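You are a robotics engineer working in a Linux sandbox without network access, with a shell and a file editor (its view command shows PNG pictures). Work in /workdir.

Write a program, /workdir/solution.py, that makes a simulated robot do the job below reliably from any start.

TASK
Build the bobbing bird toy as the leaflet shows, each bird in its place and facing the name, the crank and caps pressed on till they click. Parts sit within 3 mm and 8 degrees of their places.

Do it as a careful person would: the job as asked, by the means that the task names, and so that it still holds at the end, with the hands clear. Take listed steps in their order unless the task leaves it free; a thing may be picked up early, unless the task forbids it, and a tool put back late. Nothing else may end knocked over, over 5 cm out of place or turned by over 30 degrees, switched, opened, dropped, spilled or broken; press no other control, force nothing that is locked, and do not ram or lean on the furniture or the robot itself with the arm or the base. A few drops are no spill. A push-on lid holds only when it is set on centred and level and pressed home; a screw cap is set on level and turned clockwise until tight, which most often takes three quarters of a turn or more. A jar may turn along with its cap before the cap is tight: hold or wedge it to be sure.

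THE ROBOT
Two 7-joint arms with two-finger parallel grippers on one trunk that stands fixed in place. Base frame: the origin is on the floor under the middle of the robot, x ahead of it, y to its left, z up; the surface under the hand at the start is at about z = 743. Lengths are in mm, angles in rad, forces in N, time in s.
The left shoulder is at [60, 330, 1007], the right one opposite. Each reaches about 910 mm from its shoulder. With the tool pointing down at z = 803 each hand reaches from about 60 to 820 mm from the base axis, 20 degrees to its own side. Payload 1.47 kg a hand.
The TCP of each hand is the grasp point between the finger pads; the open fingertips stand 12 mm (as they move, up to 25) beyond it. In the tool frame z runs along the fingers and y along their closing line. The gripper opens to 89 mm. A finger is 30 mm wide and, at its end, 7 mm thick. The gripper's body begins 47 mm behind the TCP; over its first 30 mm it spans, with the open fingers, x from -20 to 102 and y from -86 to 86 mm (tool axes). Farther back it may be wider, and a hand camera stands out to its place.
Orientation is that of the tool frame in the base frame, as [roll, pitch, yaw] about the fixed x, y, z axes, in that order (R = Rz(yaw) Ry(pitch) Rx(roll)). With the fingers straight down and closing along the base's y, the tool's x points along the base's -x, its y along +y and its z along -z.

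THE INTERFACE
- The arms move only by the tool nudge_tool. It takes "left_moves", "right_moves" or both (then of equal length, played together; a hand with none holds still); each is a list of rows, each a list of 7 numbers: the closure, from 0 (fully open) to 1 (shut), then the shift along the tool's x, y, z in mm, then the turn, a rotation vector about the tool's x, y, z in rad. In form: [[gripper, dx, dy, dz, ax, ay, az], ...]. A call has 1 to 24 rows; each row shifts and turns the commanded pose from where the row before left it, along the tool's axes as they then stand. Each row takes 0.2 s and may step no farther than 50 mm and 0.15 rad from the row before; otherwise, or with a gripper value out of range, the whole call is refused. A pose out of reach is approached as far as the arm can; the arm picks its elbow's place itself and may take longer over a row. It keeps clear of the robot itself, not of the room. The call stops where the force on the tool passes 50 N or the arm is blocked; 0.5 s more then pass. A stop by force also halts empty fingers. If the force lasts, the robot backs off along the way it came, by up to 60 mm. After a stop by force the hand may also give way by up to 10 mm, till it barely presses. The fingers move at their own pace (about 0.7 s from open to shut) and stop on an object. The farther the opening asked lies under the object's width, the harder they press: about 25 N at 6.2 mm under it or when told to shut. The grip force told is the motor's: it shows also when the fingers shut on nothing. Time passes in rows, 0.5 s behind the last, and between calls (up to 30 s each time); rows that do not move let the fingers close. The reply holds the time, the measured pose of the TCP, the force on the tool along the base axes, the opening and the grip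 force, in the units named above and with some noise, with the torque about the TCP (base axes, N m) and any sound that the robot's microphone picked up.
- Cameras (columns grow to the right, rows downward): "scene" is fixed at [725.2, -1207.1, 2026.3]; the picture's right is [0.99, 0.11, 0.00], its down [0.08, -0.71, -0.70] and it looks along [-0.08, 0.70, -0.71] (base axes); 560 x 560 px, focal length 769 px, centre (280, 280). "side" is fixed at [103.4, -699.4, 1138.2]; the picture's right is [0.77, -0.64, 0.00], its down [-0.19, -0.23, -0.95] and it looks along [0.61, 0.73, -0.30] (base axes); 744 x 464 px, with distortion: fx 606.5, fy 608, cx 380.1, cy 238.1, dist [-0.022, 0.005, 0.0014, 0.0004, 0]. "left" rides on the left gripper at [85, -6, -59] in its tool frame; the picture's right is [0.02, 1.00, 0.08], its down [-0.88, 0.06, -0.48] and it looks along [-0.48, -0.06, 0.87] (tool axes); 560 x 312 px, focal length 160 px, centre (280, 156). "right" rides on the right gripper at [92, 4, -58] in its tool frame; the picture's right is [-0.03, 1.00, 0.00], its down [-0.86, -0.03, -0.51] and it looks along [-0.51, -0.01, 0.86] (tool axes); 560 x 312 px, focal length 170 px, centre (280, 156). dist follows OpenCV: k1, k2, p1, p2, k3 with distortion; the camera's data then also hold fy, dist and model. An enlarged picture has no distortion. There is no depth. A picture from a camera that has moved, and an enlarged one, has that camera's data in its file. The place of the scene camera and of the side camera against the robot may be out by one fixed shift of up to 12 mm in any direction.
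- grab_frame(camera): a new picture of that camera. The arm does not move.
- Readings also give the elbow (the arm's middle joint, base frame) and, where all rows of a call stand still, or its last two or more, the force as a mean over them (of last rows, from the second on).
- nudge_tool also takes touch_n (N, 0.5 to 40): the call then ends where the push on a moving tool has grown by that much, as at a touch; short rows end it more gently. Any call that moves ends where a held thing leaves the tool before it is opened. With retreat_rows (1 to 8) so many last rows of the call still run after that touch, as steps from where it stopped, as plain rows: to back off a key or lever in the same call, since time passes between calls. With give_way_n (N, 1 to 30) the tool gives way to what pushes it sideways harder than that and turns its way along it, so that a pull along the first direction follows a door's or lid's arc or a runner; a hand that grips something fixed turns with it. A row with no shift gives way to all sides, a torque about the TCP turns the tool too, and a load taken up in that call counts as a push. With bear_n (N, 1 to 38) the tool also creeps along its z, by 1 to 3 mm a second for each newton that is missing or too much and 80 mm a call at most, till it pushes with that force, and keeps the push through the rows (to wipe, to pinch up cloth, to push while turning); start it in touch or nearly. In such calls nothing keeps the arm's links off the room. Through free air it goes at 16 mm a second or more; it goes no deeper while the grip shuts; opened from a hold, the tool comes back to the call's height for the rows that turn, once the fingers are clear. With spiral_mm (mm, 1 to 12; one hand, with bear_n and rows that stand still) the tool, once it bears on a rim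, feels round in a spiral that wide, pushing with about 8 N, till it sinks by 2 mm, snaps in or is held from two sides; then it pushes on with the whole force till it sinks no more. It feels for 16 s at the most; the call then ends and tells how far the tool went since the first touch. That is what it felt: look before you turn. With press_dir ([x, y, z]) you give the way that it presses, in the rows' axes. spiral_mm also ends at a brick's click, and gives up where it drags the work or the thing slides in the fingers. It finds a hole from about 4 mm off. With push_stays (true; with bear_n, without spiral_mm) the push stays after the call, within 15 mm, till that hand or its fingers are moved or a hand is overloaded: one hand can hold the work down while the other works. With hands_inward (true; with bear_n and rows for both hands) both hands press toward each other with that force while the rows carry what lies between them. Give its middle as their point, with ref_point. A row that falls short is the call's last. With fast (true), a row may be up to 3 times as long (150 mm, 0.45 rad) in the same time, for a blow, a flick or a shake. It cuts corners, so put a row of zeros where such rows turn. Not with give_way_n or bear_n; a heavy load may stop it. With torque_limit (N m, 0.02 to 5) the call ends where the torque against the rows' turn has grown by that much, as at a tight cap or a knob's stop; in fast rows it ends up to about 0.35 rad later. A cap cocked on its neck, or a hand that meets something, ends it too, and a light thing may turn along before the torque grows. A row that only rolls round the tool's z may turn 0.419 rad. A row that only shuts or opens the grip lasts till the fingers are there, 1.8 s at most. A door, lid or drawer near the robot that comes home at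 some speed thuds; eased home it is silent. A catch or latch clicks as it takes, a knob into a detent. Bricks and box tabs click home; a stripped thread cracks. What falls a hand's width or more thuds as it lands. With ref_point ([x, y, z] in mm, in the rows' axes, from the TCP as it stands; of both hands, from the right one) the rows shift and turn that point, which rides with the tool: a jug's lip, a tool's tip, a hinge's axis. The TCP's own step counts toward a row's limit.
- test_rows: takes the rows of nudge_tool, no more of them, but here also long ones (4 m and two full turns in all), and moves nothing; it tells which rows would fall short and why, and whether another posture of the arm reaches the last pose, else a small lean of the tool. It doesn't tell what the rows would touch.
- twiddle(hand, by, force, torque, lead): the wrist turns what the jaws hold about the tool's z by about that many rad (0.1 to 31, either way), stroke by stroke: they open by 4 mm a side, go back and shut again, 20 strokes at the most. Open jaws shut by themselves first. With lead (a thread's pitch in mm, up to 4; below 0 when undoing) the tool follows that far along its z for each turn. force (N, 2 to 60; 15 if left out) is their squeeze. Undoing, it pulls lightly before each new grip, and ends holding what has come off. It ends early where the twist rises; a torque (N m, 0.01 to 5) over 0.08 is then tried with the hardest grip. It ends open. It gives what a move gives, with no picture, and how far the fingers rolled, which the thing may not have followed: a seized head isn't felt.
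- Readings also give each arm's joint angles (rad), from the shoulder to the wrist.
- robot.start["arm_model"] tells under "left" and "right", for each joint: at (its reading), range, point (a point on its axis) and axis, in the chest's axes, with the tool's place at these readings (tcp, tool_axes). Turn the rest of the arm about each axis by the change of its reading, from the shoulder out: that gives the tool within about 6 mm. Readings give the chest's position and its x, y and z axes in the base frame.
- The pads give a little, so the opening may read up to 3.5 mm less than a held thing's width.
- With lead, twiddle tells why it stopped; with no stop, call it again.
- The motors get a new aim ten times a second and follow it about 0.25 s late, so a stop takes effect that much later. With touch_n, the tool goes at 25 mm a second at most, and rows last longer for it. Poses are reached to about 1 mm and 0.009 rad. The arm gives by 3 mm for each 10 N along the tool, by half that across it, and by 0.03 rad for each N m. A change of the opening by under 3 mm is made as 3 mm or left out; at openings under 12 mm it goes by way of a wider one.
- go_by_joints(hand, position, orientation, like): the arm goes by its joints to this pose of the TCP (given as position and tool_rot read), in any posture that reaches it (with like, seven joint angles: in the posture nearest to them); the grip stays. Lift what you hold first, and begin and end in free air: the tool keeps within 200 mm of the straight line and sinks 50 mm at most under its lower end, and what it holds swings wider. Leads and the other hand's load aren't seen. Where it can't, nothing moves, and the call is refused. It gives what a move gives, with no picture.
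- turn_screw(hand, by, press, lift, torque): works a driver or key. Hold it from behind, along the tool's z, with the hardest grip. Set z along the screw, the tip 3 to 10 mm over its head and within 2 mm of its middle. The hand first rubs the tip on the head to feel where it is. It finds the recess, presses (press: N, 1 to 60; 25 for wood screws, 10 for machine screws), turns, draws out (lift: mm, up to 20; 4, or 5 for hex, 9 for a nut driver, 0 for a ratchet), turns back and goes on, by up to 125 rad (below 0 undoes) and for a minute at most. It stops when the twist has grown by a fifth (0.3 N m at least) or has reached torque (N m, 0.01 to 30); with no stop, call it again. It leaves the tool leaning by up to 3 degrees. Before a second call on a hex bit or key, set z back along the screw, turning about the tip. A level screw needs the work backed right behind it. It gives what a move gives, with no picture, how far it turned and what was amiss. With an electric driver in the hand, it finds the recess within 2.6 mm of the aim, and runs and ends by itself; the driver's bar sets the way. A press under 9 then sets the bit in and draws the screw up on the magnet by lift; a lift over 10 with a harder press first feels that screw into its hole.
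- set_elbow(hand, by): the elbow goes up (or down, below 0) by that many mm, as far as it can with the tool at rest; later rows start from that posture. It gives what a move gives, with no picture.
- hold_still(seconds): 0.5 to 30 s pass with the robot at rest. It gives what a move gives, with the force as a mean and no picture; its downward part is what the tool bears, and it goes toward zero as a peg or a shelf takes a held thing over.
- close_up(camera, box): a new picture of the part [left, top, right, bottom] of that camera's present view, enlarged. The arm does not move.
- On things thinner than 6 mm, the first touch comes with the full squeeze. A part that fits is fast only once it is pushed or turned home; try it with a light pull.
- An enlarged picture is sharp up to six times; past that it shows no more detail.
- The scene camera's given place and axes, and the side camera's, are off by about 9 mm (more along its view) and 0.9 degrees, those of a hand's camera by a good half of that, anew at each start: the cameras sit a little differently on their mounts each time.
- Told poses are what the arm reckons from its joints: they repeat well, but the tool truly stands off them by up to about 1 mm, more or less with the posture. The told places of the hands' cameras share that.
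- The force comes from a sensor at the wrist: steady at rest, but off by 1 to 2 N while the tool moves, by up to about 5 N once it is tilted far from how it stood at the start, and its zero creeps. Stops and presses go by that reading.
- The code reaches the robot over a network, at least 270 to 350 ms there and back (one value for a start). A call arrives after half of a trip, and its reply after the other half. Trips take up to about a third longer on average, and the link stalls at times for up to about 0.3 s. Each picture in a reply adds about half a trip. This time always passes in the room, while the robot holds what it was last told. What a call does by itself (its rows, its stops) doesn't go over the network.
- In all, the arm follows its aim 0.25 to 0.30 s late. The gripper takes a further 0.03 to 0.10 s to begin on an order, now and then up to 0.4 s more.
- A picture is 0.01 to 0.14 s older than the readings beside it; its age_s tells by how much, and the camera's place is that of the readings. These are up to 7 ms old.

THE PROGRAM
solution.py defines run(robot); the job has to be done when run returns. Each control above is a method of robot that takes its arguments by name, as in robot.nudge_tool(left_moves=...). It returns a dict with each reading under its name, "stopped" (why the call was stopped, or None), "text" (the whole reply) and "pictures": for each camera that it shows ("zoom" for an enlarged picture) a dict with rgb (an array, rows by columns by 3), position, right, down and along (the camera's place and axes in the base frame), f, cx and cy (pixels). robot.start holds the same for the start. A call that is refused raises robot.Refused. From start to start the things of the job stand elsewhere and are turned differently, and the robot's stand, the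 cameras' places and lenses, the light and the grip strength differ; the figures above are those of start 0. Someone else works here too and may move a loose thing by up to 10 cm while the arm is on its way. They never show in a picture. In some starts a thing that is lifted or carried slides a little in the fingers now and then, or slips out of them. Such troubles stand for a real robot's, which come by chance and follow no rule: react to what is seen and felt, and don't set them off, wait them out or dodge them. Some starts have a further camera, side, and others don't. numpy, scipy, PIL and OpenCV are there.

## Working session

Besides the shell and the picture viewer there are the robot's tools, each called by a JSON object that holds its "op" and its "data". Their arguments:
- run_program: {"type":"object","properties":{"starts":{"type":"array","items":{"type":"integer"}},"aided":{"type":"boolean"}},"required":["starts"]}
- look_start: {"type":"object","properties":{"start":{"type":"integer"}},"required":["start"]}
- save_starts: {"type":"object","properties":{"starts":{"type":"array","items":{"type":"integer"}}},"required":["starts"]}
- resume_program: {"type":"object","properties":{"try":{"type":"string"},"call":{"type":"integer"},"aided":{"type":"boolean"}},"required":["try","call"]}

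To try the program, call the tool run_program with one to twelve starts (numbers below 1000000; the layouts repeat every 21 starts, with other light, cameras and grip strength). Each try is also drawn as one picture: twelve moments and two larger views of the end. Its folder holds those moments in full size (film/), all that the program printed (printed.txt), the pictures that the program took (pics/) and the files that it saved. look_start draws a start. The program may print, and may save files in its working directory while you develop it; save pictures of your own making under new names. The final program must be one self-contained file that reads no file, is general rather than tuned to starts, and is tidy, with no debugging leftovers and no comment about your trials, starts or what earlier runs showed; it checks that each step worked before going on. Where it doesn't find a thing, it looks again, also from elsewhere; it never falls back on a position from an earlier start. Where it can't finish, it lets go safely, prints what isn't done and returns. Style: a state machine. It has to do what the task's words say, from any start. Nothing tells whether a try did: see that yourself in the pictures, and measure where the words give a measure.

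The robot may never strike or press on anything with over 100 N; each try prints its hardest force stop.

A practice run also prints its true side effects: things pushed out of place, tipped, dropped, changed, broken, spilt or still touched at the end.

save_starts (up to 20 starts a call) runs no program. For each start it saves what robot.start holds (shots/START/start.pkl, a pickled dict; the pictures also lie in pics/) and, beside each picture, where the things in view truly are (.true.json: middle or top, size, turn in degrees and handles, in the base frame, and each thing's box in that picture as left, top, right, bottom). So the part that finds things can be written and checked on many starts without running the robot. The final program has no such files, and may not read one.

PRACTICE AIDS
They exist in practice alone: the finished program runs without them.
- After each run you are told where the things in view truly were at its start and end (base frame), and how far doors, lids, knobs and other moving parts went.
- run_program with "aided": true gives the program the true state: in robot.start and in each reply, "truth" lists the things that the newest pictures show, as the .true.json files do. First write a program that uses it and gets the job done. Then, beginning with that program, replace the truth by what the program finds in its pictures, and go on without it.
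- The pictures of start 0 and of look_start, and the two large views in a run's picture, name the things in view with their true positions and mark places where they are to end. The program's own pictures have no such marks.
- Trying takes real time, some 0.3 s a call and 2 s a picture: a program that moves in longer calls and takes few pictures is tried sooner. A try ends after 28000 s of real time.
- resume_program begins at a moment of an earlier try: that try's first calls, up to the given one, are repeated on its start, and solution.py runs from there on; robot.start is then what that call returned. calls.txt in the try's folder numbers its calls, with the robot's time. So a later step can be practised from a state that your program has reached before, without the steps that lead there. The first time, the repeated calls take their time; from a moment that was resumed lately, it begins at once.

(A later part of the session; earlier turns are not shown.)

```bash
def read_bird_order(picture, sheet):
    """The birds' paints from the far end to the crank, as the leaflet's view from above has them.

    sheet is the leaflet's pose, with x up the page and y to its left. Also tells how sure (0 to 1) that is.
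    """
    middles, best = apply(sheet, grid((10, 110), (-230, 230), 2)), (0, None)
    for pitch in (25, 28, 31):
        columns = [middles[:, None] + [sheet[:3, :3] @ (up, -k * pitch / 2, 0) for up in (-6, 0, 6)]
                   for k in range(-3, 4)]
        light = [sample(picture.rgb, picture.project(column)).mean((1, 2)) for column in columns]
        deck = np.mean([picture.painted(column, TINTS["dark"]) for column in columns[::2]], axis=(0, 2))
        deck *= picture.shows(columns[0][:, 1]) & picture.shows(columns[-1][:, 1])
        birds = [{"red": picture.painted(columns[k], TINTS["red"]).mean(1),
                  "green": picture.painted(columns[k], TINTS["green"]).mean(1),
                  "pale": np.clip(2 * light[k] / (np.max(light[::2], axis=0) + 0.01) - 2, 0, 1)} for k in (1, 3, 5)]
        for order in itertools.permutations(BIRD_NAMES):
            sureness = np.max(deck * np.prod([bird[paint] for bird, paint in zip(birds, order)], axis=0))
            best = max(best, (sureness, order), key=lambda reading: reading[0])
    return best
'''
s=s.replace('''def fit_freely(pictures, shape, pose, reaches, screens=(), doubt=10.0, slack=0.3):''','''def fit_freely(pictures, shape, pose, reaches, screens=()):''')
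s=s.replace('''    x, found = fit_edges(pictures, shape, lambda x, _: nudged(pose, x, shape.centre),
                         [doubt] * 3 + [doubt / shape.radius] * 3, reaches, screens, slack)
    return nudged(pose, x, shape.centre), found''','''    def place(x, _=None):
        return nudged(pose, x, shape.centre)

    return place(fit_edges(pictures, shape, place, [10] * 3 + [10 / shape.radius] * 3, reaches, screens)[0])''')
s=s.replace("(4, 2, 1))[0])","(4, 2, 1)))")
s=s.replace('''    x, found = fit_edges(pictures, shape, place, [10, 10, rise, 10 / shape.radius], reaches, screens)
    return place(x), found''','''    return place(fit_edges(pictures, shape, place, [10, 10, rise, 10 / shape.radius], reaches, screens)[0])''').replace("screens=(), rise=1.0)","screens=(), rise=0.1)")
open('src/g_sight.py','w').write(s)
E
cat > src/h_plan.py <<'E'


# --------------------------------------------------------------------------- planning holds

HOVER = 55.0      # how high over a part the hand takes its last look
STANDOFF = 20.0   # how far before the mouth of its seat a part is lined up
PLAY = 10.0       # how much wider than a part the fingers open

Hold = namedtuple("Hold", "cost part arm tool width set_down")


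class Step:
    """One part's place in the toy: its pose there, the way and the depth it goes in, and what takes it."""

    def __init__(self, name, seat, depth, host, inward=-Z, clicks=False):
        self.name, self.seat, self.depth, self.host = name, seat, depth, host
        self.inward, self.clicks = inward, clicks
        self.part, self.clicked = None, False


def building_steps(frame, bird_order, scale):
    """The leaflet's steps, in their order."""
    def at(*place):
        return shift(*np.multiply(place, scale))

    lengthwise = frames(0.0, Y, X)
    base = Step("frame", np.eye(4), 0, None)
    base.part = frame
    shaft = Step("camshaft", at(0, 0, SHAFT_Z) @ lengthwise, (POST_TOP - SHAFT_Z + SHAFT_RADIUS) * scale, base)
    crank = Step("crank", at(SHOULDER, 0, SHAFT_Z) @ lengthwise, (STUB_END - SHOULDER) * scale, shaft, -X, True)
    deck = Step("deck", at(0, 0, POST_TOP), (PIN_TOP - POST_TOP) * scale, base)
    deck_top = POST_TOP + DECK_HEIGHT
    caps = [Step("cap", at(x, PIN_Y, deck_top), (PIN_TOP - deck_top) * scale, base, clicks=True)
            for x in (-PIN_X, PIN_X)]
    rods, birds = [], []
    for x, phase, paint in zip((-CAM_PITCH, 0, CAM_PITCH), CAM_PHASES, bird_order):
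        foot = SHAFT_Z + CAM_RADIUS + CAM_THROW * np.sin(phase)
        rods.append(Step("rod", at(x, 0, foot), (deck_top - foot) * scale, deck))
        birds.append(Step(BIRD_NAMES[paint], at(x, 0, foot + ROD_LENGTH - SOCKET_DEPTH), SOCKET_DEPTH * scale, rods[-1]))
    return [shaft, crank, deck, *caps, *rods, *birds]


def ways_to_hold(part, scale):
    """Tool poses in the part's axes, with the widths held and what each way costs.

    A line is a middle, a closing direction, a width and a cost. A pad place tells where on the pads that
    middle comes: how far from their centre line, how far from their tips, and the cost.
    """
    round_about = spins(Z, 24)[:, :3, 0]
    corners = [(side * 11, 4, 0.5) for side in (-1, 1)]
    if part.kind == "camshaft":
        middle = CAM_THROW * np.array([np.cos(CAM_PHASES[1]), np.sin(CAM_PHASES[1]), 0])
        lines, pads = [(middle, line, 2 * CAM_RADIUS, 0) for line in round_about], [(0, 10, 0), (0, 6, 0.2)]
    elif part.kind == "crank":
        lines = [(Z * CRANK_THICKNESS / 2, line, 2 * CRANK_RADIUS, 0) for line in round_about]
        pads = [(8, 10, 0), (-8, 10, 0), (0, 4, 0.5), *corners]
    elif part.kind == "deck":
        lines = [((x, 0, DECK_HEIGHT / 2), line, 2 * DECK_HALF[1], abs(x) / 50) for x in (-30, 0, 30) for line in (Y, -Y)]
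        lines += [((0, y, DECK_HEIGHT / 2), line, DECK_HEIGHT, 1) for y in (-18, 18) for line in (Z, -Z)]
        pads = [(0, 5.5, 0), (0, 2, 0.2), *corners]
    elif part.kind == "cap":
        lines, pads = [(Z * 7.5, X, 2 * CAP_RADIUS, 0)], [(0, 5, 0), (6, 3, 0.25), (-6, 3, 0.25), *corners]
    elif part.kind == "rod":
        lines = [(Z * (ROD_LENGTH - 9), X, 2 * ROD_HALF, 0)]
        pads = [(0, 10, 0), (0, 3, 0.4), (12.5, 2.3, 0.6), (-12.5, 2.3, 0.6)]
    else:
        lines = [((0, -1, 27.5), side * np.array([np.cos(roll), 0, np.sin(roll)]), 2 * BIRD_HALF + 8 * roll ** 2,
                  2 * abs(roll)) for roll in np.radians(range(-30, 31, 10)) for side in (-1, 1)]
        lines += [((0, 2.3, 39.4), line, 72.8, 2.5) for line in (Y, -Y)]
        pads = [(0, 10, 0), (0, 5, 0.3), *corners]
    tools, widths, costs = [], [], []
    for (middle, line, width, line_cost), (across, deep, pad_cost) in itertools.product(lines, pads):
        axes = spins(line, 36)[:, :3, :3] @ unit(np.cross(line, Z if abs(line[2]) < 0.9 else X))
        poses = frames(np.multiply(middle, scale), np.cross(line, axes), axes)
        tools += list(poses @ shift(-across, 0, deep - fingertip(width * scale)))
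        widths += [width * scale] * len(axes)
        costs += [line_cost + pad_cost] * len(axes)
    return np.array(tools), np.array(widths), np.array(costs)


def backed_off(tools, by):
    """Tool poses moved as nearly upward as goes with the pads staying in their planes."""
    tools, line = tools.copy(), tools[..., :3, 1]
    tools[..., :3, 3] += by * unit(Z - line * line[..., 2:])
    return tools


def hovering(tools):
    return shift(0, 0, HOVER - 25) @ backed_off(tools, 25)


def awkwardness(arm, tools, widths, terrain):
    """What it costs to close or open the fingers at each of some tool poses; infinite where it can't be done."""
    costs = np.full(tools.shape[:-2], np.inf)
    upright = (tools[..., 2, 2] < -0.42) & (abs(tools[..., 2, 1]) < 0.58)
    tools, widths = tools[upright], np.broadcast_to(widths, upright.shape)[upright].round()
    strain = np.maximum(arm.strain(tools), arm.strain(hovering(tools)))
    cost = np.where(strain < 1, strain ** 2 + angle_between(tools[:, :3, 2], -Z) + abs(tools[:, 2, 1]), np.inf)
    for width in np.unique(widths):
        shut, wide = arm.hand(width)[1], arm.hand(width + PLAY)[1]
        for points, margin, lift, price in ((wide[::12], 2, 0, np.inf), (shut, 2, 0, np.inf), (wide, 2, 0, np.inf),
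                                            (wide[::3], 2, 25, np.inf), (wide, 5, 0, 0.4)):
            left = np.flatnonzero((widths == width) & np.isfinite(cost))
            for batch in np.array_split(left, len(left) // 500 + 1):
                cost[batch[terrain.room(apply(backed_off(tools[batch], lift), points), margin) < 1]] += price
    costs[upright] = cost
    return costs


def set_down_poses(bench, part, seat, terrain):
    """Where a part may be put down to be taken anew."""
    if part.kind == "camshaft":
        return seat @ spins(Z, 24)
    spots = apply(bench.board, grid((-120, 80), (-300, 300), 10))
    taken = np.uint8(abs(terrain.heights - bench.board[2, 3]) < 1)
    room = Terrain(cv2.distanceTransform(taken, cv2.DIST_L2, 5), []).height(spots)
    reaches = [norm(spots - arm.shoulder) for arm in bench.arms]
    poses = part.lying(part.undersides[0])
    underside = max(part.undersides, key=lambda side: np.max(-(part.pose @ part.twins)[:, 2, :3] @ side))
    if underside is not part.undersides[0]:
        poses = np.concatenate([poses, part.lying(underside)])
    wanted = part.shape.radius + 35
    chosen = {np.argmax(10 * np.minimum(room, wanted) - np.maximum(reach, 620) + room / 10)
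              for reach in (*reaches, np.max(reaches, axis=0))}
    return np.concatenate([shift(*spots[k]) @ poses for k in chosen])


def plan_hold(bench, part, seat):
    """The best way to take a part to its seat or, where no single hold does that, to a better place."""
    grasps, widths, costs = ways_to_hold(part, bench.scale)
    terrain, skin = bench.terrain([part]), part.shape.skin[::len(part.shape.skin) // 150 + 1]
    local = apply(inv(grasps), np.vstack([skin, part.shape.corners[::3]]))
    for width in np.unique(widths):
        for batch in np.array_split(np.flatnonzero(widths == width), 20):
            costs[batch[bench.arms[0].hand(width + PLAY)[0].distance(local[batch]).min(1) < 3]] = np.inf
    grasps, widths, costs = (values[np.isfinite(costs)] for values in (grasps, widths, costs))

    def prices(pose, which=slice(None)):
        """By arm, twin and grasp."""
        tools = (pose @ part.twins)[:, None] @ grasps[which]
        return np.array([awkwardness(arm, tools, widths[which], terrain) + costs[which] / 2 for arm in bench.arms])

    def best_hold(totals, set_down):
        hand, twin, k = np.unravel_index(totals.argmin(), totals.shape)
        return Hold(totals.min(), part, bench.arms[hand], part.pose @ part.twins[twin] @ grasps[k], widths[k], set_down)

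    taking, seating = prices(part.pose), prices(seat).min(1, keepdims=True)
    if part.kind == "crank":
        seating[bench.arms.index(bracing_arm(bench, seat))] = np.inf
    best = best_hold(taking + seating, None)
    if best.cost < 4 or not np.isfinite(taking.min()):
        return best
    first, last = (np.argsort(values.min((0, 1)))[:120] for values in (taking, seating))
    for pose in set_down_poses(bench, part, seat, terrain):
        leaving = np.full(seating.shape, np.inf)
        leaving[..., first] = prices(pose, first).min(1, keepdims=True)
        if np.min(taking + leaving) + 2 < best.cost:
            onward = min(np.min(prices(pose, last) + seating[..., last]), 20 + 5 * bench.chance.random())
            best = min(best, best_hold(taking + leaving + onward + 2, pose), key=lambda hold: hold.cost)
    return best


def bracing_arm(bench, crank_seat):
    """The arm on the side away from the crank."""
    return min(bench.arms, key=lambda arm: arm.shoulder @ crank_seat[:3, 2])


def poking_pose(bench, arm, point, way, gap):
    """A tool pose that has the fingertips on a point, to push or to bear along a way."""
    tip, choices = fingertip(gap), []
    if way[2] < -0.9:
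        for heading, lean in itertools.product(spins(Z, 24), np.radians([0, -10, 10, -20, 20, -30, 30])):
            choices.append((shift(*point) @ heading @ frames(0.0, X, -Z) @ turn(Y * lean, (0, 0, 8)) @ shift(0, 0, -tip),
                            2 * abs(lean)))
    else:
        leans, rolls = np.radians([12, 20, 30]), np.radians([0, -10, 10, -20, 20])
        for side, lean, roll in itertools.product((-1, 1), leans, rolls):
            pose = frames(point, -side * way, -Z) @ turn(X * roll) @ turn(-Y * side * lean)
            choices.append((pose @ shift(side * 15, 0, 2 - tip), 0.3 * (side < 0)))
    tools, costs = map(np.array, zip(*choices))
    costs = costs + awkwardness(arm, shift(*-way * 8) @ tools, gap, bench.terrain())
    if not np.isfinite(costs.min()):
        raise Trouble("the %s hand can't get at the place to press" % arm.side)
    return tools[costs.argmin()]
E
cat > src/i_job.py <<'E'


# --------------------------------------------------------------------------- the job

SURE, LIKELY = 0.72, 0.58  # likeness at which a sighting is trusted at once, and when nothing better shows


class State(Enum):
    FIND_BOARD = auto()
    CALIBRATE = auto()
    FIND_PARTS = auto()
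    READ_LEAFLET = auto()
    PLAN = auto()
    APPROACH = auto()
    GRASP = auto()
    SET_DOWN = auto()
    CARRY = auto()
    LINE_UP = auto()
    INSERT = auto()
    RELEASE = auto()
    CHECK = auto()
    PRESS = auto()
    RECOVER = auto()
    INSPECT = auto()
    FINISH = auto()
    DONE = auto()


class Job:
    """The state machine: each state is a method that returns the next state."""

    def __init__(self, robot):
        self.robot, self.bench = robot, Bench(robot)
        self.frame = self.steps = self.step = self.hold = self.goal = None
        self.survey, self.troubles = [], Counter()

    def run(self):
        state = State.FIND_BOARD
        while state is not State.DONE:
            LOG("==", state.name)
            DUMP(self, state)
            try:
                state = getattr(self, state.name.lower())()
            except (Trouble, self.robot.Refused) as trouble:
                print("%s: %s" % (self.step.name if self.step else "getting ready", trouble))
                LOG("TROUBLE", trouble)
                state = self.after_trouble(state)

    def after_trouble(self, state):
        self.troubles[self.step] += 1
        if state is State.FINISH:
            return State.DONE
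        if self.troubles[self.step] > 3:
            return State.FINISH
        return State.RECOVER if self.steps else State.FIND_BOARD

    # ---- getting ready

    def find_board(self):
        bench = self.bench
        area = WORK_PLACE + grid((-210, 220), (-480, 560), 40)
        for arm in bench.arms:
            elsewhere = shift(*bench.chance.uniform((0, -40, 0), (60, 40, 60)) * bool(self.troubles))
            arm.swing_to(elsewhere @ bench.resting_pose(arm))
        board, scale, found = find_board([arm.look(area) for arm in bench.arms], WORK_PLACE[2])
        if found < 0.5:
            raise Trouble("the board isn't seen")
        bench.parts = []
        bench.set_board(board, scale, unknown_height=115)
        self.frame = Part("frame", scale)
        spots = apply(board, grid((-160, 100), (-240, 240), 6))
        pictures = [arm.look(np.vstack([spots, spots + 100 * Z])) for arm in bench.arms]
        found = search(pictures, self.frame.shape, headings(np.eye(4), range(0, 180, 6)), spots, 5)
        if not found:
            raise Trouble("the frame isn't seen")
        self.frame.pose = found[0][1]
        return State.CALIBRATE

    def half_of_board(self, arm):
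        return apply(self.bench.board, grid((-200, 170), sorted((0, 385 * arm.sign)), 46))

    def calibrate(self):
        """Looks at the frame from near and at the board from afar, and fits cameras, scale and board to that."""
        bench, frame = self.bench, self.frame
        pictures, hands, surveys = [], [], ([], [])
        for hand, arm in enumerate(bench.arms):
            near = bench.viewpoints(arm, apply(frame.pose, frame.shape.corners), 235, 5)
            for pose in near:
                bench.travel(arm, pose)
                pictures.append(bench.look_at(arm, frame.shape, frame.pose, 22))
            for pose in bench.viewpoints(arm, self.half_of_board(arm), 390, 3):
                bench.travel(arm, pose)
                surveys[hand].append(bench.look(arm, self.half_of_board(arm), 1.3))
                if surveys[hand][-1].shows(apply(frame.pose, frame.shape.corners)).mean() > 0.3:
                    pictures.append(bench.look_at(arm, frame.shape, frame.pose, 25))
            bench.rest(arm)
            hands += [hand] * (len(pictures) - len(hands))
        fixes, pose, scale, found = calibrate(pictures, hands, frame.pose, bench.scale)
        LOG("calibration", scale, found, *[np.r_[f[:3, 3], 1000 * rotvec(f)] for f in fixes])
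        if min(np.median(found[np.equal(hands, hand)]) for hand in (0, 1)) < 0.7:
            raise Trouble("the pictures of the frame don't agree")
        for picture, hand in zip(pictures, hands):
            picture.pose = picture.pose @ fixes[hand]
        mat = apply(bench.board, grid((-130, 130), (-330, 330), 10))
        for arm, fix, survey in zip(bench.arms, fixes, surveys):
            arm.set_mount(arm.mount @ fix)
            arm.mat_tint = np.median(np.vstack([picture.tints(mat[picture.shows(mat)]) for picture in survey]), axis=0)
            for picture in survey:
                picture.pose, picture.mat_tint = picture.pose @ fix, arm.mat_tint
        self.survey = surveys[0] + surveys[1]
        board = shift(0, 0, pose[2, 3] - bench.board[2, 3]) @ bench.board
        bench.set_board(fit_level(self.survey + pictures, mat_shape(scale), board, (12, 6, 3, 1.5), rise=0.001), scale)
        self.frame = Part("frame", scale)
        self.frame.pose = pose
        kit = [Part(kind, scale) for kind in ("deck", "camshaft")] + [Part("bird", scale, paint) for paint in BIRD_NAMES]
        bench.parts = [self.frame, *kit] + [Part(kind, scale) for kind in ("crank", "rod", "rod", "rod", "cap", "cap")]
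        return State.FIND_PARTS

    def find_parts(self):
        self.seek(self.survey)
        return State.READ_LEAFLET

    def read_leaflet(self):
        bench = self.bench
        sheet = bench.board @ shift(BOARD_HALF[0] * bench.scale + 25, 0, -BOARD_THICKNESS) @ turn(-Y * np.radians(58))
        pictures = self.survey
        for y in (-130, -60, 0, 130):
            sureness, order = max((read_bird_order(picture, sheet) for picture in pictures), key=lambda read: read[0])
            LOG("leaflet", sureness, order)
            if sureness > 0.4:
                self.steps = building_steps(self.frame, order, bench.scale)
                return State.PLAN
            pictures = bench.look_round(apply(sheet, (50, y, 0)), 130, 2)
        raise Trouble("the leaflet can't be read")

    # ---- finding and following parts

    def missing(self):
        return [part for part in self.bench.parts if part.pose is None]

    def spot(self, pictures, spots, least):
        """Gives the missing parts the places on some spots at which the pictures show them."""
        bench = self.bench
        terrain = Terrain(bench.floor.heights, bench.bodies())
        for name in dict.fromkeys(part.name for part in self.missing()):
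            wanted = [part for part in self.missing() if part.name == name]
            shape = wanted[0].shape
            for score, pose in sightings(pictures, wanted[0], spots, bench.bodies(), terrain, len(wanted)):
                skin = apply(pose, shape.skin)
                buried = sum(np.mean(body.distance(apply(inv(at), skin)) < 0.5) for body, at in bench.bodies()[1:])
                if wanted and score > least and buried < 0.15:
                    wanted.pop().pose = right_way_round(pictures, wanted[-1], pose, bench.bodies())
                    LOG("found", name, score, apply(pose, shape.centre), pose[:3, 0], pose[:3, 2])

    def seek(self, pictures):
        """Finds the missing parts: in the given pictures, else in new ones of the whole table."""
        bench = self.bench
        spots = grid((200, 950), (-650, 750), 2)
        x, y = apply(inv(bench.board), spots)[:, :2].T
        spots = spots[(x > -300) & (x < 180) & (abs(y) < 440)]
        spots[:, 2] = bench.floor.height(spots)
        on_board = spots[:, 2] > bench.board[2, 3] - 1
        on_things = np.c_[spots[:, :2], Terrain(0, bench.bodies()).height(spots)]
        for least in (SURE, (SURE + LIKELY) / 2, LIKELY):
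            for places in (spots[on_board], spots[~on_board], on_things[on_things[:, 2] > 0]):
                self.spot(pictures, places, least)
            if not self.missing() or least == LIKELY:
                break
            pictures = []
            for arm in bench.arms:
                for pose in bench.viewpoints(arm, self.half_of_board(arm), 350, 3):
                    bench.travel(arm, pose)
                    pictures.append(bench.look(arm, self.half_of_board(arm), 1.6))
                bench.rest(arm)
        if self.missing():
            raise Trouble("not found: " + ", ".join(part.name for part in self.missing()))

    def follow(self, arm, part):
        """Looks whether a part still is about where it was, and notes its exact place."""
        bench = self.bench
        pictures, screens = [bench.look_at(arm, part.shape, part.pose)], bench.bodies([part])
        pose = fit_level(pictures, part.shape, part.pose, (4, 2, 1, 0.6), screens)
        score = likeness(pictures, part.shape, pose, screens)
        LOG("follow", part.name, score, (pose - part.pose)[:3, 3], 57.3 * rotvec(pose @ inv(part.pose)))
        SHOW(pictures, part.shape, pose, screens)
        if score > LIKELY:
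            self.place_at(part, pose)
        return score > LIKELY

    def place_at(self, part, pose):
        """Notes a part's pose; the frame takes along what is built into it."""
        if part is self.frame:
            for step in self.steps:
                if step.part:
                    step.part.pose = pose @ inv(part.pose) @ step.part.pose
        part.pose = pose

    def feel_in_hand(self):
        """Checks that the part is still held, and measures how it sits in the fingers."""
        arm, part = self.hold.arm, self.hold.part
        if abs(arm.gap - self.hold.width + 1) > 5:
            raise Trouble("the fingers stand %.0f mm apart: the %s isn't held" % (arm.gap, part.name))
        picture, screens = self.bench.look_at(arm, part.shape, part.pose), self.bench.bodies([part])
        tool, before = picture.pose @ inv(arm.mount), part.in_hand

        def place(x, _=None):
            return tool @ shift(*x[:3]) @ turn(x[3:], (0, 0, 15)) @ before

        x = fit_edges([picture], part.shape, place, [0.5, 0.3, 0.5, 0.02, 0.03, 0.02], (3, 1.5, 0.8, 0.5), screens, 0.05)[0]
        score = likeness([picture], part.shape, place(x), screens)
        LOG("in hand", part.name, score, x[:3], 57.3 * x[3:])
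        SHOW([picture], part.shape, place(x), screens)
        part.in_hand = inv(tool) @ place(x)
        part.pose = arm.pose @ part.in_hand

    # ---- one part

    def seat(self):
        return self.frame.pose @ self.step.seat

    def inward(self):
        return self.frame.pose[:3, :3] @ self.step.inward

    def plan(self):
        self.step = next((step for step in self.steps if not step.part), None)
        if not self.step:
            return State.INSPECT
        built = [step.part for step in self.steps]
        loose = [part for part in self.bench.parts if part.name == self.step.name and part not in built]
        self.hold = min((plan_hold(self.bench, part, self.seat()) for part in loose), key=lambda hold: hold.cost)
        LOG("hold", self.step.name, self.hold.cost, self.hold.arm.side, self.hold.tool[:3].T.ravel(), self.hold.set_down is not None)
        if not np.isfinite(self.hold.cost):
            raise Trouble("no hand can take it where it lies")
        return State.APPROACH

    def approach(self):
        bench, (_, part, arm, tool, width, _) = self.bench, self.hold
        grasp = inv(part.pose) @ tool
        bench.rest(bench.other(arm))
        arm.set_gap(width + PLAY)
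        bench.travel(arm, hovering(tool))
        if not self.follow(arm, part):
            raise Trouble("it isn't where it was")
        self.hold = self.hold._replace(tool=part.pose @ grasp)
        return State.GRASP

    def grasp(self):
        _, part, arm, tool, width, set_down = self.hold
        arm.move_to(backed_off(tool, 25))
        arm.move_to(tool, pace=5, touch_n=8)
        arm.settle_at(tool)
        arm.set_gap(0)
        arm.load, part.in_hand = part, inv(tool) @ part.pose
        arm.move_to(shift(0, 0, HOVER) @ arm.pose, pace=15)
        self.feel_in_hand()
        return State.CARRY if set_down is None else State.SET_DOWN

    def tool_for(self, pose):
        """The best tool pose that brings the held part to a pose."""
        _, part, arm, _, width, _ = self.hold
        tools = pose @ part.twins @ inv(part.in_hand)
        terrain = self.bench.terrain()
        for lift in (0, 3, 8):
            costs = awkwardness(arm, shift(0, 0, lift) @ tools, width, terrain)
            if np.isfinite(costs.min()):
                return tools[np.argmin(costs + 0.03 * abs(solve_joints(arm.shoulder, tools)[0][:, 6] - arm.joints[6]))]
        raise Trouble("it can't be put in place as it now sits in the fingers")

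    def set_down(self):
        arm, part = self.hold.arm, self.hold.part
        goal = self.tool_for(self.hold.set_down)
        self.bench.travel(arm, shift(0, 0, HOVER) @ goal)
        self.feel_in_hand()
        goal = self.tool_for(self.hold.set_down)
        arm.move_to(shift(0, 0, 4) @ goal, pace=15)
        arm.glide(shift(0, 0, -0.5) @ goal, pace=1, touch_n=3)
        self.let_go(arm)
        if not self.follow(arm, part):
            raise Trouble("it didn't stay as it was set down")
        return State.PLAN

    def let_go(self, arm):
        arm.load = None
        arm.set_gap(arm.gap + PLAY)
        arm.move_to(backed_off(arm.pose, 25), hovering(arm.pose), pace=12)

    def carry(self):
        arm, step = self.hold.arm, self.step
        self.goal = self.tool_for(self.seat())
        self.bench.travel(arm, shift(*-self.inward() * (step.depth + STANDOFF)) @ self.goal)
        return State.LINE_UP

    def line_up(self):
        arm, part, step = self.hold.arm, self.hold.part, self.step
        twin = inv(self.seat()) @ self.goal @ part.in_hand
        self.feel_in_hand()
        if not self.follow(arm, self.frame):
            raise Trouble("the frame isn't where it was")
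        host, seat = step.host.part, self.seat()
        if host is not self.frame:
            if not self.follow(arm, host):
                raise Trouble("the %s isn't in its place" % host.name)
            nominal = self.frame.pose @ step.host.seat @ host.twins
            astray = host.pose @ inv(nominal[np.argmin(norm(rotvec(inv(host.pose) @ nominal)))])
            seat[:2, 3] = apply(astray, seat[:3, 3])[:2]
            LOG("host", (seat - self.seat())[:3, 3])
        self.goal = seat @ twin @ inv(part.in_hand)
        if step.name == "crank":
            self.brace()
        return State.INSERT

    def brace(self):
        """Sets the free hand's fingers behind the far post, so that the frame bears the push on the crank."""
        bench, way = self.bench, -self.inward()
        arm = bracing_arm(bench, self.seat())
        pose = poking_pose(bench, arm, apply(self.frame.pose, np.array([-POST_OUTER, 0, SHAFT_Z]) * bench.scale), way, 30)
        arm.set_gap(30)
        bench.travel(arm, shift(*-way * 12) @ pose, make_room=False)
        arm.glide(pose, pace=3, touch_n=4)

    def insert(self):
        arm, step, inward = self.hold.arm, self.step, self.inward()

        def short():
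            return (self.goal[:3, 3] - arm.pose[:3, 3]) @ inward

        arm.settle_at(shift(*-inward * (step.depth + 3)) @ self.goal)
        arm.glide(shift(*inward * 1.5) @ self.goal, pace=2, touch_n=6)
        LOG("short", short(), arm.text)
        way = (inward @ arm.pose[:3, :3]).tolist()
        if short() > step.depth - 3:
            arm.play(np.zeros((3, 6)), bear_n=10, spiral_mm=3, press_dir=way)
            LOG("spiral", short(), arm.text)
            arm.glide(shift(*inward * (short() + 1.5)) @ arm.pose, pace=2, touch_n=6)
            LOG("short", short())
        if step.clicks:
            for force in (15, 25, 38):
                if "click" in arm.text:
                    break
                arm.play(np.zeros((6, 6)), bear_n=force, press_dir=way)
                LOG("bear", force, short(), arm.text)
            step.clicked = "click" in arm.text
        return State.RELEASE

    def release(self):
        bench, arm = self.bench, self.hold.arm
        if self.step.name == "crank":
            other = bench.other(arm)
            other.move_to(shift(*self.inward() * 12) @ other.pose, pace=5)
        self.let_go(arm)
        bench.rest(bench.other(arm))
        return State.CHECK

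    def check(self):
        bench, arm, part = self.bench, self.hold.arm, self.hold.part
        self.follow(arm, self.frame)
        pictures, screens = [bench.look_at(arm, part.shape, part.pose)], bench.bodies([part])
        pose = fit_freely(pictures, part.shape, part.pose, (4, 2, 1, 0.6), screens)
        SHOW(pictures, part.shape, pose, screens)
        nominal = self.seat() @ part.twins
        off = inv(nominal[np.argmin(norm(rotvec(inv(pose) @ nominal)))]) @ pose
        LOG("check", part.name, likeness(pictures, part.shape, pose, screens), apply(off, part.shape.centre) - part.shape.centre, 57.3 * rotvec(off))
        self.step.part, part.pose = part, self.seat()
        return State.PLAN

    def recover(self):
        arm, part = self.hold.arm, self.hold.part
        if arm.load:
            self.let_go(arm)
        pictures = self.bench.look_round(apply(part.pose, part.shape.centre), 120, 2)
        part.pose = None
        self.seek(pictures)
        return State.PLAN

    def inspect(self):
        for picture in self.bench.look_round(apply(self.frame.pose, (0, 0, 80)), 115, 3):
            SHOW([picture], self.frame.shape, self.frame.pose, self.bench.bodies([self.frame]))
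        return State.FINISH

    def finish(self):
        for arm in self.bench.arms:
            self.bench.rest(arm)
        return State.DONE


def run(robot):
    Job(robot).run()
E
cat >> dev/record.py <<'E'
def SHOW(pictures, shape, pose, screens=()):
    for j, pic in enumerate(pictures):
        k = 2 if pic.size[0] < 600 else 1
        im = cv2.resize((np.clip(pic.rgb[:, :, ::-1] ** 0.8, 0, 1) * 255).astype(np.uint8), None, fx=k, fy=k, interpolation=cv2.INTER_CUBIC)
        P = (Outline(pic, shape, pose, screens).pixels + .5) * k - .5
        for p in P: cv2.circle(im, (int(p[0] * 16), int(p[1] * 16)), 20, (255, 255, 0), -1, cv2.LINE_AA, 4)
        if len(P):
            a = np.maximum(P.min(0) - 90, 0).astype(int); b = (P.max(0) + 90).astype(int); im = im[a[1]:b[1], a[0]:b[0]]
        cv2.imwrite(f's{_REC.n:03d}_{j}.jpg', im)
def DUMP(job, state):
    if state.name not in ('PLAN', 'GRASP', 'CARRY', 'LINE_UP', 'INSERT', 'RECOVER', 'CHECK', 'INSPECT', 'PRESS', 'FIND_PARTS', 'SET_DOWN'): return
    b = job.bench; idx = lambda p: None if p is None else b.parts.index(p)
    KEEP[_REC.n, state.name] = _pickle.loads(_pickle.dumps(dict(board=b.board, scale=b.scale, parts=[(p.kind, p.paint if p.kind == 'bird' else None, p.pose, p.in_hand) for p in b.parts],
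        arms=[(a.mount, a.told_mount, a.mat_tint, a.closure, idx(a.load), a.shoulder, a.lens.f) for a in b.arms], goal=job.goal,
        steps=job.steps and [(s.name, idx(s.part), s.clicked) for s in job.steps], step=job.step and job.steps.index(job.step),
        hold=job.hold and (job.hold.cost, idx(job.hold.part), b.arms.index(job.hold.arm), *job.hold[3:]))))
E
cat > dev/build.sh <<'E'
cd /workdir; cat src/*.py dev/record.py "$@" > solution.py; python -m py_compile solution.py; rm -rf __pycache__
E
sh dev/build.sh
cat > /tmp/x/t7.py <<'E'
exec(open('/workdir/dev/env.py').read())
GT=pickle.load(open('/tmp/x/gt.pkl','rb'))
_L=LOG
for s in map(int,sys.argv[1:]):
    fx,fr,k=pickle.load(open(f'/tmp/x/cal{s}.pkl','rb'))
    bench,K,P=load_views(s,fx); P=[p for p in P if p.tag in('survey',)]; b=GT[s][0]; bench.set_board(b,k)
    g=apply(b,grid((-140,140),(-340,340),10))
    for p in P: p.mat_tint=np.median(p.tints(g[p.shows(g)]),0)
    job=Job(bench.arms[0].robot); job.bench=bench; job.survey=P; job.frame=Part('frame',k); job.frame.pose=fr
    bench.parts=[job.frame]+[Part(kind, k) for kind in ("deck", "camshaft")] + [Part("bird", k, paint) for paint in BIRD_NAMES]+[Part(kind, k) for kind in ("crank", "rod", "rod", "rod", "cap", "cap")]
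    o=[s]; LOG=lambda *a: o.append(round(float(a[2 if a[0]=='found' else 1]),2)); SURE=.72 if s!=49 else .6
    t=time.time(); job.find_parts(); t1=time.time(); job.read_leaflet(); print(*o,[x.name[0] for x in job.steps[-3:]],'%.0fs %.0fs'%(t1-t,time.time()-t1),'shaft',euler(inv(b)@bench.parts[2].pose).round())
    o=''
    for st in job.steps:
        t=time.time()
        try: job.plan()
        except Trouble as e: pass
        h=job.hold; o+=f' | {st.name[:5]} {h.arm.side[0]} {h.cost:.1f}{"*" if h.set_down is not None else ""} t{np.degrees(angle_between(h.tool[:3,2],-Z)):.0f} {time.time()-t:.0f}s'
        if st.name=='crank':
            try: poking_pose(bench,bracing_arm(bench,job.seat()),apply(fr,np.array([-POST_OUTER,0,SHAFT_Z])*k),-job.inward(),30)
            except Trouble as e: o+=' NOBRACE'
        st.part=h.part; h.part.pose=job.seat()
        if st.clicks:
            try: poking_pose(bench,h.arm,apply(job.seat(),Z*k*(CAP_HEIGHT if st.name=='cap' else CRANK_THICKNESS)),job.inward(),0)
            except Trouble as e: o+=' NOPOKE'
    print(o)
E
export OMP_NUM_THREADS=1; python /tmp/x/t7.py 42 43 45 48 49 > /tmp/x/o1 2>&1 & python /tmp/x/t7.py 52 54 56 60 62; wait; cat /tmp/x/o1
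```

```text
52 0.95 0.73 0.82 0.78 0.74 0.88 0.85 0.84 0.82 0.93 0.88 0.91 ['r', 'w', 'g'] 71s 1s shaft [90. -3. -0.]
42 0.9 0.77 0.82 0.82 0.72 0.82 0.86 0.85 0.76 0.99 0.87 1.0 ['r', 'w', 'g'] 73s 1s shaft [90. -6. -0.]
Traceback (most recent call last):
  File "/tmp/x/t7.py", line 16, in <module>
    try: job.plan()
         ~~~~~~~~^^
  File "/workdir/src/i_job.py", line 231, in plan
    LOG("hold", self.step.name, self.hold.cost, self.hold.arm.side, self.hold.tool[:3].T.ravel(), self.hold.set_down is not None)
    ~~~^^^^^^^^^^^^^^^^^^^^^^^^^^^^^^^^^^^^^^^^^^^^^^^^^^^^^^^^^^^^^^^^^^^^^^^^^^^^^^^^^^^^^^^^^^^^^^^^^^^^^^^^^^^^^^^^^^^^^^^^^^
  File "/tmp/x/t7.py", line 11, in <lambda>
    o=[s]; LOG=lambda *a: o.append(round(float(a[2 if a[0]=='found' else 1]),2)); SURE=.72 if s!=49 else .6
                          ^^^^^^^^
AttributeError: 'str' object has no attribute 'append'Traceback (most recent call last):
  File "/tmp/x/t7.py", line 16, in <module>
    try: job.plan()
         ~~~~~~~~^^
  File "/workdir/src/i_job.py", line 231, in plan
    LOG("hold", self.step.name, self.hold.cost, self.hold.arm.side, self.hold.tool[:3].T.ravel(), self.hold.set_down is not None)
    ~~~^^^^^^^^^^^^^^^^^^^^^^^^^^^^^^^^^^^^^^^^^^^^^^^^^^^^^^^^^^^^^^^^^^^^^^^^^^^^^^^^^^^^^^^^^^^^^^^^^^^^^^^^^^^^^^^^^^^^^^^^^^
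  File "/tmp/x/t7.py", line 11, in <lambda>
    o=[s]; LOG=lambda *a: o.append(round(float(a[2 if a[0]=='found' else 1]),2)); SURE=.72 if s!=49 else .6
                          ^^^^^^^^
AttributeError: 'str' object has no attribute 'append'
```

```bash
cd /workdir && ls -la . src dev && wc -l src/*.py dev/*.py && cat src/a_geom.py src/b_shape.py
```

```text
.:
total 124
drwxr-xr-x  9 agent agent  4096 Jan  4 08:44 .
drwxr-xr-x 22 root  root   4096 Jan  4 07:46 ..
drwxr-xr-x  2 agent agent  4096 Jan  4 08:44 dev
drwxr-xr-x  2 agent agent  4096 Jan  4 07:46 pics
drwxr-xr-x 15 agent agent  4096 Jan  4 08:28 runs
drwxr-xr-x 42 agent agent  4096 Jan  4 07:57 shots
-rw-r--r--  1 agent agent 87854 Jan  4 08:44 solution.py
drwxr-xr-x  2 agent agent  4096 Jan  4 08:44 src
drwxr-xr-x  3 agent agent  4096 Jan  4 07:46 start0
drwxr-xr-x  2 agent agent  4096 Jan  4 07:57 v

dev:
total 76
drwxr-xr-x 2 agent agent 4096 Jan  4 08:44 .
drwxr-xr-x 9 agent agent 4096 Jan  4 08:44 ..
-rw-r--r-- 1 agent agent 3295 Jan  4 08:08 arm0.py
-rw-r--r-- 1 agent agent 3427 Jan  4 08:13 ba.py
-rw-r--r-- 1 agent agent  113 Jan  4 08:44 build.sh
-rw-r--r-- 1 agent agent 4663 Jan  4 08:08 collect.py
-rw-r--r-- 1 agent agent 2919 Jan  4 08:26 collect2.py
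-rw-r--r-- 1 agent agent 2343 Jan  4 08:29 env.py
-rw-r--r-- 1 agent agent 3076 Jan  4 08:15 m_bird.py
-rw-r--r-- 1 agent agent 2458 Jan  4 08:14 m_frame.py
-rw-r--r-- 1 agent agent 1385 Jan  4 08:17 m_hand.py
-rw-r--r-- 1 agent agent 3317 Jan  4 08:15 m_rest.py
-rw-r--r-- 1 agent agent  860 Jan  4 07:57 mont.py
-rw-r--r-- 1 agent agent 1703 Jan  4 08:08 ortho.py
-rw-r--r-- 1 agent agent 3497 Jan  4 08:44 record.py
-rw-r--r-- 1 agent agent 4538 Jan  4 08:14 shapefit.py
-rw-r--r-- 1 agent agent 1052 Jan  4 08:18 truth.py

src:
total 108
drwxr-xr-x 2 agent agent  4096 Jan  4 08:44 .
drwxr-xr-x 9 agent agent  4096 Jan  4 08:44 ..
-rw-r--r-- 1 agent agent  2023 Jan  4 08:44 a_geom.py
-rw-r--r-- 1 agent agent  6988 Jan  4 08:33 b_shape.py
-rw-r--r-- 1 agent agent  7729 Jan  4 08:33 c_parts.py
-rw-r--r-- 1 agent agent 11184 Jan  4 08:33 d_vision.py
-rw-r--r-- 1 agent agent 10373 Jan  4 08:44 e_arm.py
-rw-r--r-- 1 agent agent  8525 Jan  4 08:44 f_bench.py
-rw-r--r-- 1 agent agent  9912 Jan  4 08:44 g_sight.py
-rw-r--r-- 1 agent agent 10016 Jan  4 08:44 h_plan.py
-rw-r--r-- 1 agent agent 17607 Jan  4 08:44 i_job.py
    80 src/a_geom.py
   146 src/b_shape.py
   144 src/c_parts.py
   219 src/d_vision.py
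   196 src/e_arm.py
   158 src/f_bench.py
   177 src/g_sight.py
   184 src/h_plan.py
   387 src/i_job.py
    58 dev/arm0.py
    64 dev/ba.py
    76 dev/collect.py
    52 dev/collect2.py
    40 dev/env.py
    45 dev/m_bird.py
    37 dev/m_frame.py
    16 dev/m_hand.py
    43 dev/m_rest.py
    16 dev/mont.py
    24 dev/ortho.py
    51 dev/record.py
    75 dev/shapefit.py
    25 dev/truth.py
  2313 total
import itertools
from collections import Counter, namedtuple
from enum import Enum, auto

import cv2
import numpy as np
from scipy.optimize import least_squares, linprog
from scipy.spatial import ConvexHull
from scipy.spatial.transform import Rotation

# --------------------------------------------------------------------------- geometry

X, Y, Z = np.eye(3)


def unit(v):
    v = np.asarray(v, float)
    return v / np.maximum(np.linalg.norm(v, axis=-1, keepdims=True), 1e-12)


def norm(v):
    return np.linalg.norm(v, axis=-1)


def dot(a, b):
    return np.sum(a * b, axis=-1)


def shift(x=0.0, y=0.0, z=0.0):
    T = np.eye(4)
    T[:3, 3] = x, y, z
    return T


def turn(rotvec, about=(0, 0, 0)):
    """The rigid motion that turns by a rotation vector about a point."""
    T = np.eye(4)
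    T[:3, :3] = cv2.Rodrigues(np.asarray(rotvec, float))[0]
    T[:3, 3] = about - T[:3, :3] @ about
    return T


def frames(origin, x_axis, z_axis):
    """Poses (one or many) from their origin and their x and z axes."""
    origin, x_axis, z_axis = np.broadcast_arrays(origin, x_axis, z_axis)
    T = np.zeros(origin.shape[:-1] + (4, 4))
    T[..., :3, :] = np.stack([x_axis, np.cross(z_axis, x_axis), z_axis, origin], -1)
    T[..., 3, 3] = 1
    return T


def inv(T):
    return np.linalg.inv(T)


def apply(T, points):
    """Points moved by a pose, or by each of many poses."""
    origin = T[:3, 3] if T.ndim == 2 else T[..., None, :3, 3]
    return np.asarray(points, float) @ np.swapaxes(T[..., :3, :3], -1, -2) + origin


def rotvec(T):
    return Rotation.from_matrix(T[..., :3, :3]).as_rotvec()


def angle_between(a, b):
    return np.arccos(np.clip(dot(unit(a), unit(b)), -1, 1))


def wrap(angle):
    return (angle + np.pi) % (2 * np.pi) - np.pi


def swing(a, b):
    """The rotation vector of the shortest turn from direction a to direction b."""
    axis = np.cross(a, b)
    if norm(axis) < 1e-9:
        axis = np.cross(a, X if abs(a[0]) < 0.9 else Y)
    return unit(axis) * angle_between(a, b)


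# --------------------------------------------------------------------------- shapes


class Solid:
    """A convex piece of a part: the hull of some corners, in one paint."""

    def __init__(self, corners, paint=None):
        self.corners = np.asarray(corners, float)
        self.paint = paint
        self.hull = ConvexHull(self.corners)
        self.planes = np.unique(self.hull.equations.round(4), axis=0)
        self.centre = (self.corners.min(0) + self.corners.max(0)) / 2
        self.radius = norm(self.corners - self.centre).max()

    def moved(self, T):
        return Solid(apply(T, self.corners), self.paint)

    def distance(self, points):
        """How far points lie outside the solid, at least; below 0 inside."""
        return (points @ self.planes[:, :3].T + self.planes[:, 3]).max(-1)

    def hides(self, points, eye, margin):
        rays, towards = points - eye, self.centre - eye
        hidden = towards @ towards - (rays @ towards) ** 2 / dot(rays, rays) < (self.radius + 2 * abs(margin)) ** 2
        if hidden.any():
            slope = rays[hidden] @ self.planes[:, :3].T + 1e-12
            cut = (margin - self.planes[:, :3] @ eye - self.planes[:, 3]) / slope
            enter, leave = np.where(slope < 0, cut, 0).max(1), np.where(slope > 0, cut, 1).min(1, initial=1)
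            hidden[hidden] = (0 < enter) & (enter < leave)
        return hidden

    def edge_samples(self, step):
        """Rows of point, direction, the normals of both faces and the length stood for."""
        rows, hull = [], self.hull
        for face, neighbours in enumerate(hull.neighbors):
            for corner, other in enumerate(neighbours):
                first, second = hull.equations[face, :3], hull.equations[other, :3]
                if other > face and first @ second < 0.9999:
                    a, b = self.corners[np.delete(hull.simplices[face], corner)]
                    rows += line_samples(a, b, first, second, step)
        return rows

    def skin_samples(self, step):
        """Points spread over the faces, with the faces' normals."""
        triangles = self.corners[self.hull.simplices]
        areas = norm(np.cross(triangles[:, 1] - triangles[:, 0], triangles[:, 2] - triangles[:, 0])) / 2
        count = int(areas.sum() / step ** 2) + 1
        k = np.arange(count) + 0.5
        face = np.searchsorted(np.cumsum(areas), k * areas.sum() / count)
        u, v = np.sqrt(k * 0.7548777 % 1), k * 0.5698403 % 1
        points = np.einsum("nk,nkd->nd", np.c_[1 - u, u * (1 - v), u * v], triangles[face])
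        return points, self.hull.equations[face, :3]


def line_samples(a, b, first, second, step):
    length = np.linalg.norm(b - a)
    count = max(int(round(length / step)), 1)
    return [[*(a + (b - a) * (k + 0.5) / count), *((b - a) / length), *first, *second, length / count]
            for k in range(count)]


def box(xs, ys, zs, paint=None):
    return Solid(list(itertools.product(xs, ys, zs)), paint)


def ring(radius, z, x=0.0, y=0.0, sides=32):
    angles = (np.arange(sides) + 0.5) * 2 * np.pi / sides
    return np.c_[x + radius * np.cos(angles), y + radius * np.sin(angles), np.full(sides, z)]


def lathe(profile, paint, x=0.0, y=0.0, sides=32):
    """A turned piece round an upright axis, from pairs of radius and height."""
    return Solid(np.vstack([ring(radius, z, x, y, sides) for radius, z in profile]), paint)


class Bulk:
    """The room that some solids take up."""

    def __init__(self, solids):
        self.solids = solids
        corners = np.vstack([solid.corners for solid in solids])
        self.corners = corners[ConvexHull(corners).vertices]
        self.centre = (corners.min(0) + corners.max(0)) / 2
        self.radius = norm(corners - self.centre).max()

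    def distance(self, points, but=None):
        distances = [solid.distance(points) for solid in self.solids if solid is not but]
        return np.min(distances + [np.full(points.shape[:-1], 1e3)], axis=0)

    def hides(self, points, eye, margin):
        """Whether a solid, grown by a margin, lies between each point and the eye."""
        hidden = norm(np.cross(unit(points - eye), self.centre - eye)) < self.radius + 2 * abs(margin)
        if hidden.any():
            hidden[hidden] = np.any([solid.hides(points[hidden], eye, margin) for solid in self.solids], axis=0)
        return hidden


class Shape(Bulk):
    """A form to be seen: convex solids, and the rims of holes as (corners, normal of the face)."""

    def __init__(self, solids, rims=(), step=2.0, scale=1.0):
        solids = [Solid(solid.corners * scale, solid.paint) for solid in solids]
        rims = [(loop * scale, normal) for loop, normal in rims]
        super().__init__(solids)
        edges, skin, normals, paints = [], [], [], []
        for solid in solids:
            edges.append(self.open_edges(solid, step))
            points, facing = solid.skin_samples(1.5 * step)
            outside = self.distance(points, solid) > 0.1
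            skin.append(points[outside])
            normals.append(facing[outside])
            paints += [solid.paint] * outside.sum()
        for loop, normal in rims:
            for a, b in zip(loop, np.roll(loop, 1, 0)):
                edges.append(line_samples(a, b, normal, np.zeros(3), step))
        edges = np.vstack(edges)
        self.points, self.tangents, self.first, self.second = np.split(edges[:, :12], 4, axis=1)
        self.lengths = edges[:, 12]
        self.skin, self.normals, self.paints = np.vstack(skin), np.vstack(normals), np.array(paints)

    def open_edges(self, solid, step):
        """A solid's edges that are not buried; where it joins another, that one's face carries on."""
        rows = np.array(solid.edge_samples(step))
        rows = rows[self.distance(rows[:, :3], solid) > -0.1]
        points, faces = rows[:, :3], (rows[:, 6:9].copy(), rows[:, 9:12].copy())
        for column, (joint, face) in ((6, faces), (9, faces[::-1])):
            cosine = dot(face, joint)[:, None]
            within = points - 0.4 * unit(face - joint * cosine) + 0.05 * joint
            beyond = points + 0.4 * unit(joint - face * cosine)
            for other in self.solids:
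                if other is not solid:
                    buried = other.distance(within) < 0
                    nearest = (beyond[buried] @ other.planes[:, :3].T + other.planes[:, 3]).argmax(1)
                    rows[buried, column:column + 3] = other.planes[nearest, :3]
        return rows

    def seen_edges(self, eye):
        """The edge samples that show from an eye (in the part's axes), and their weights."""
        first, second = dot(self.first, eye - self.points) > 0, dot(self.second, eye - self.points) > 0
        outline = first != second
        crease = first & second & (dot(self.first, self.second) < 0.6)
        index = np.flatnonzero(outline | crease)
        index = index[~self.hides(self.points[index], eye, -0.15)]
        return index, np.where(outline[index], 1.0, 0.4)
```

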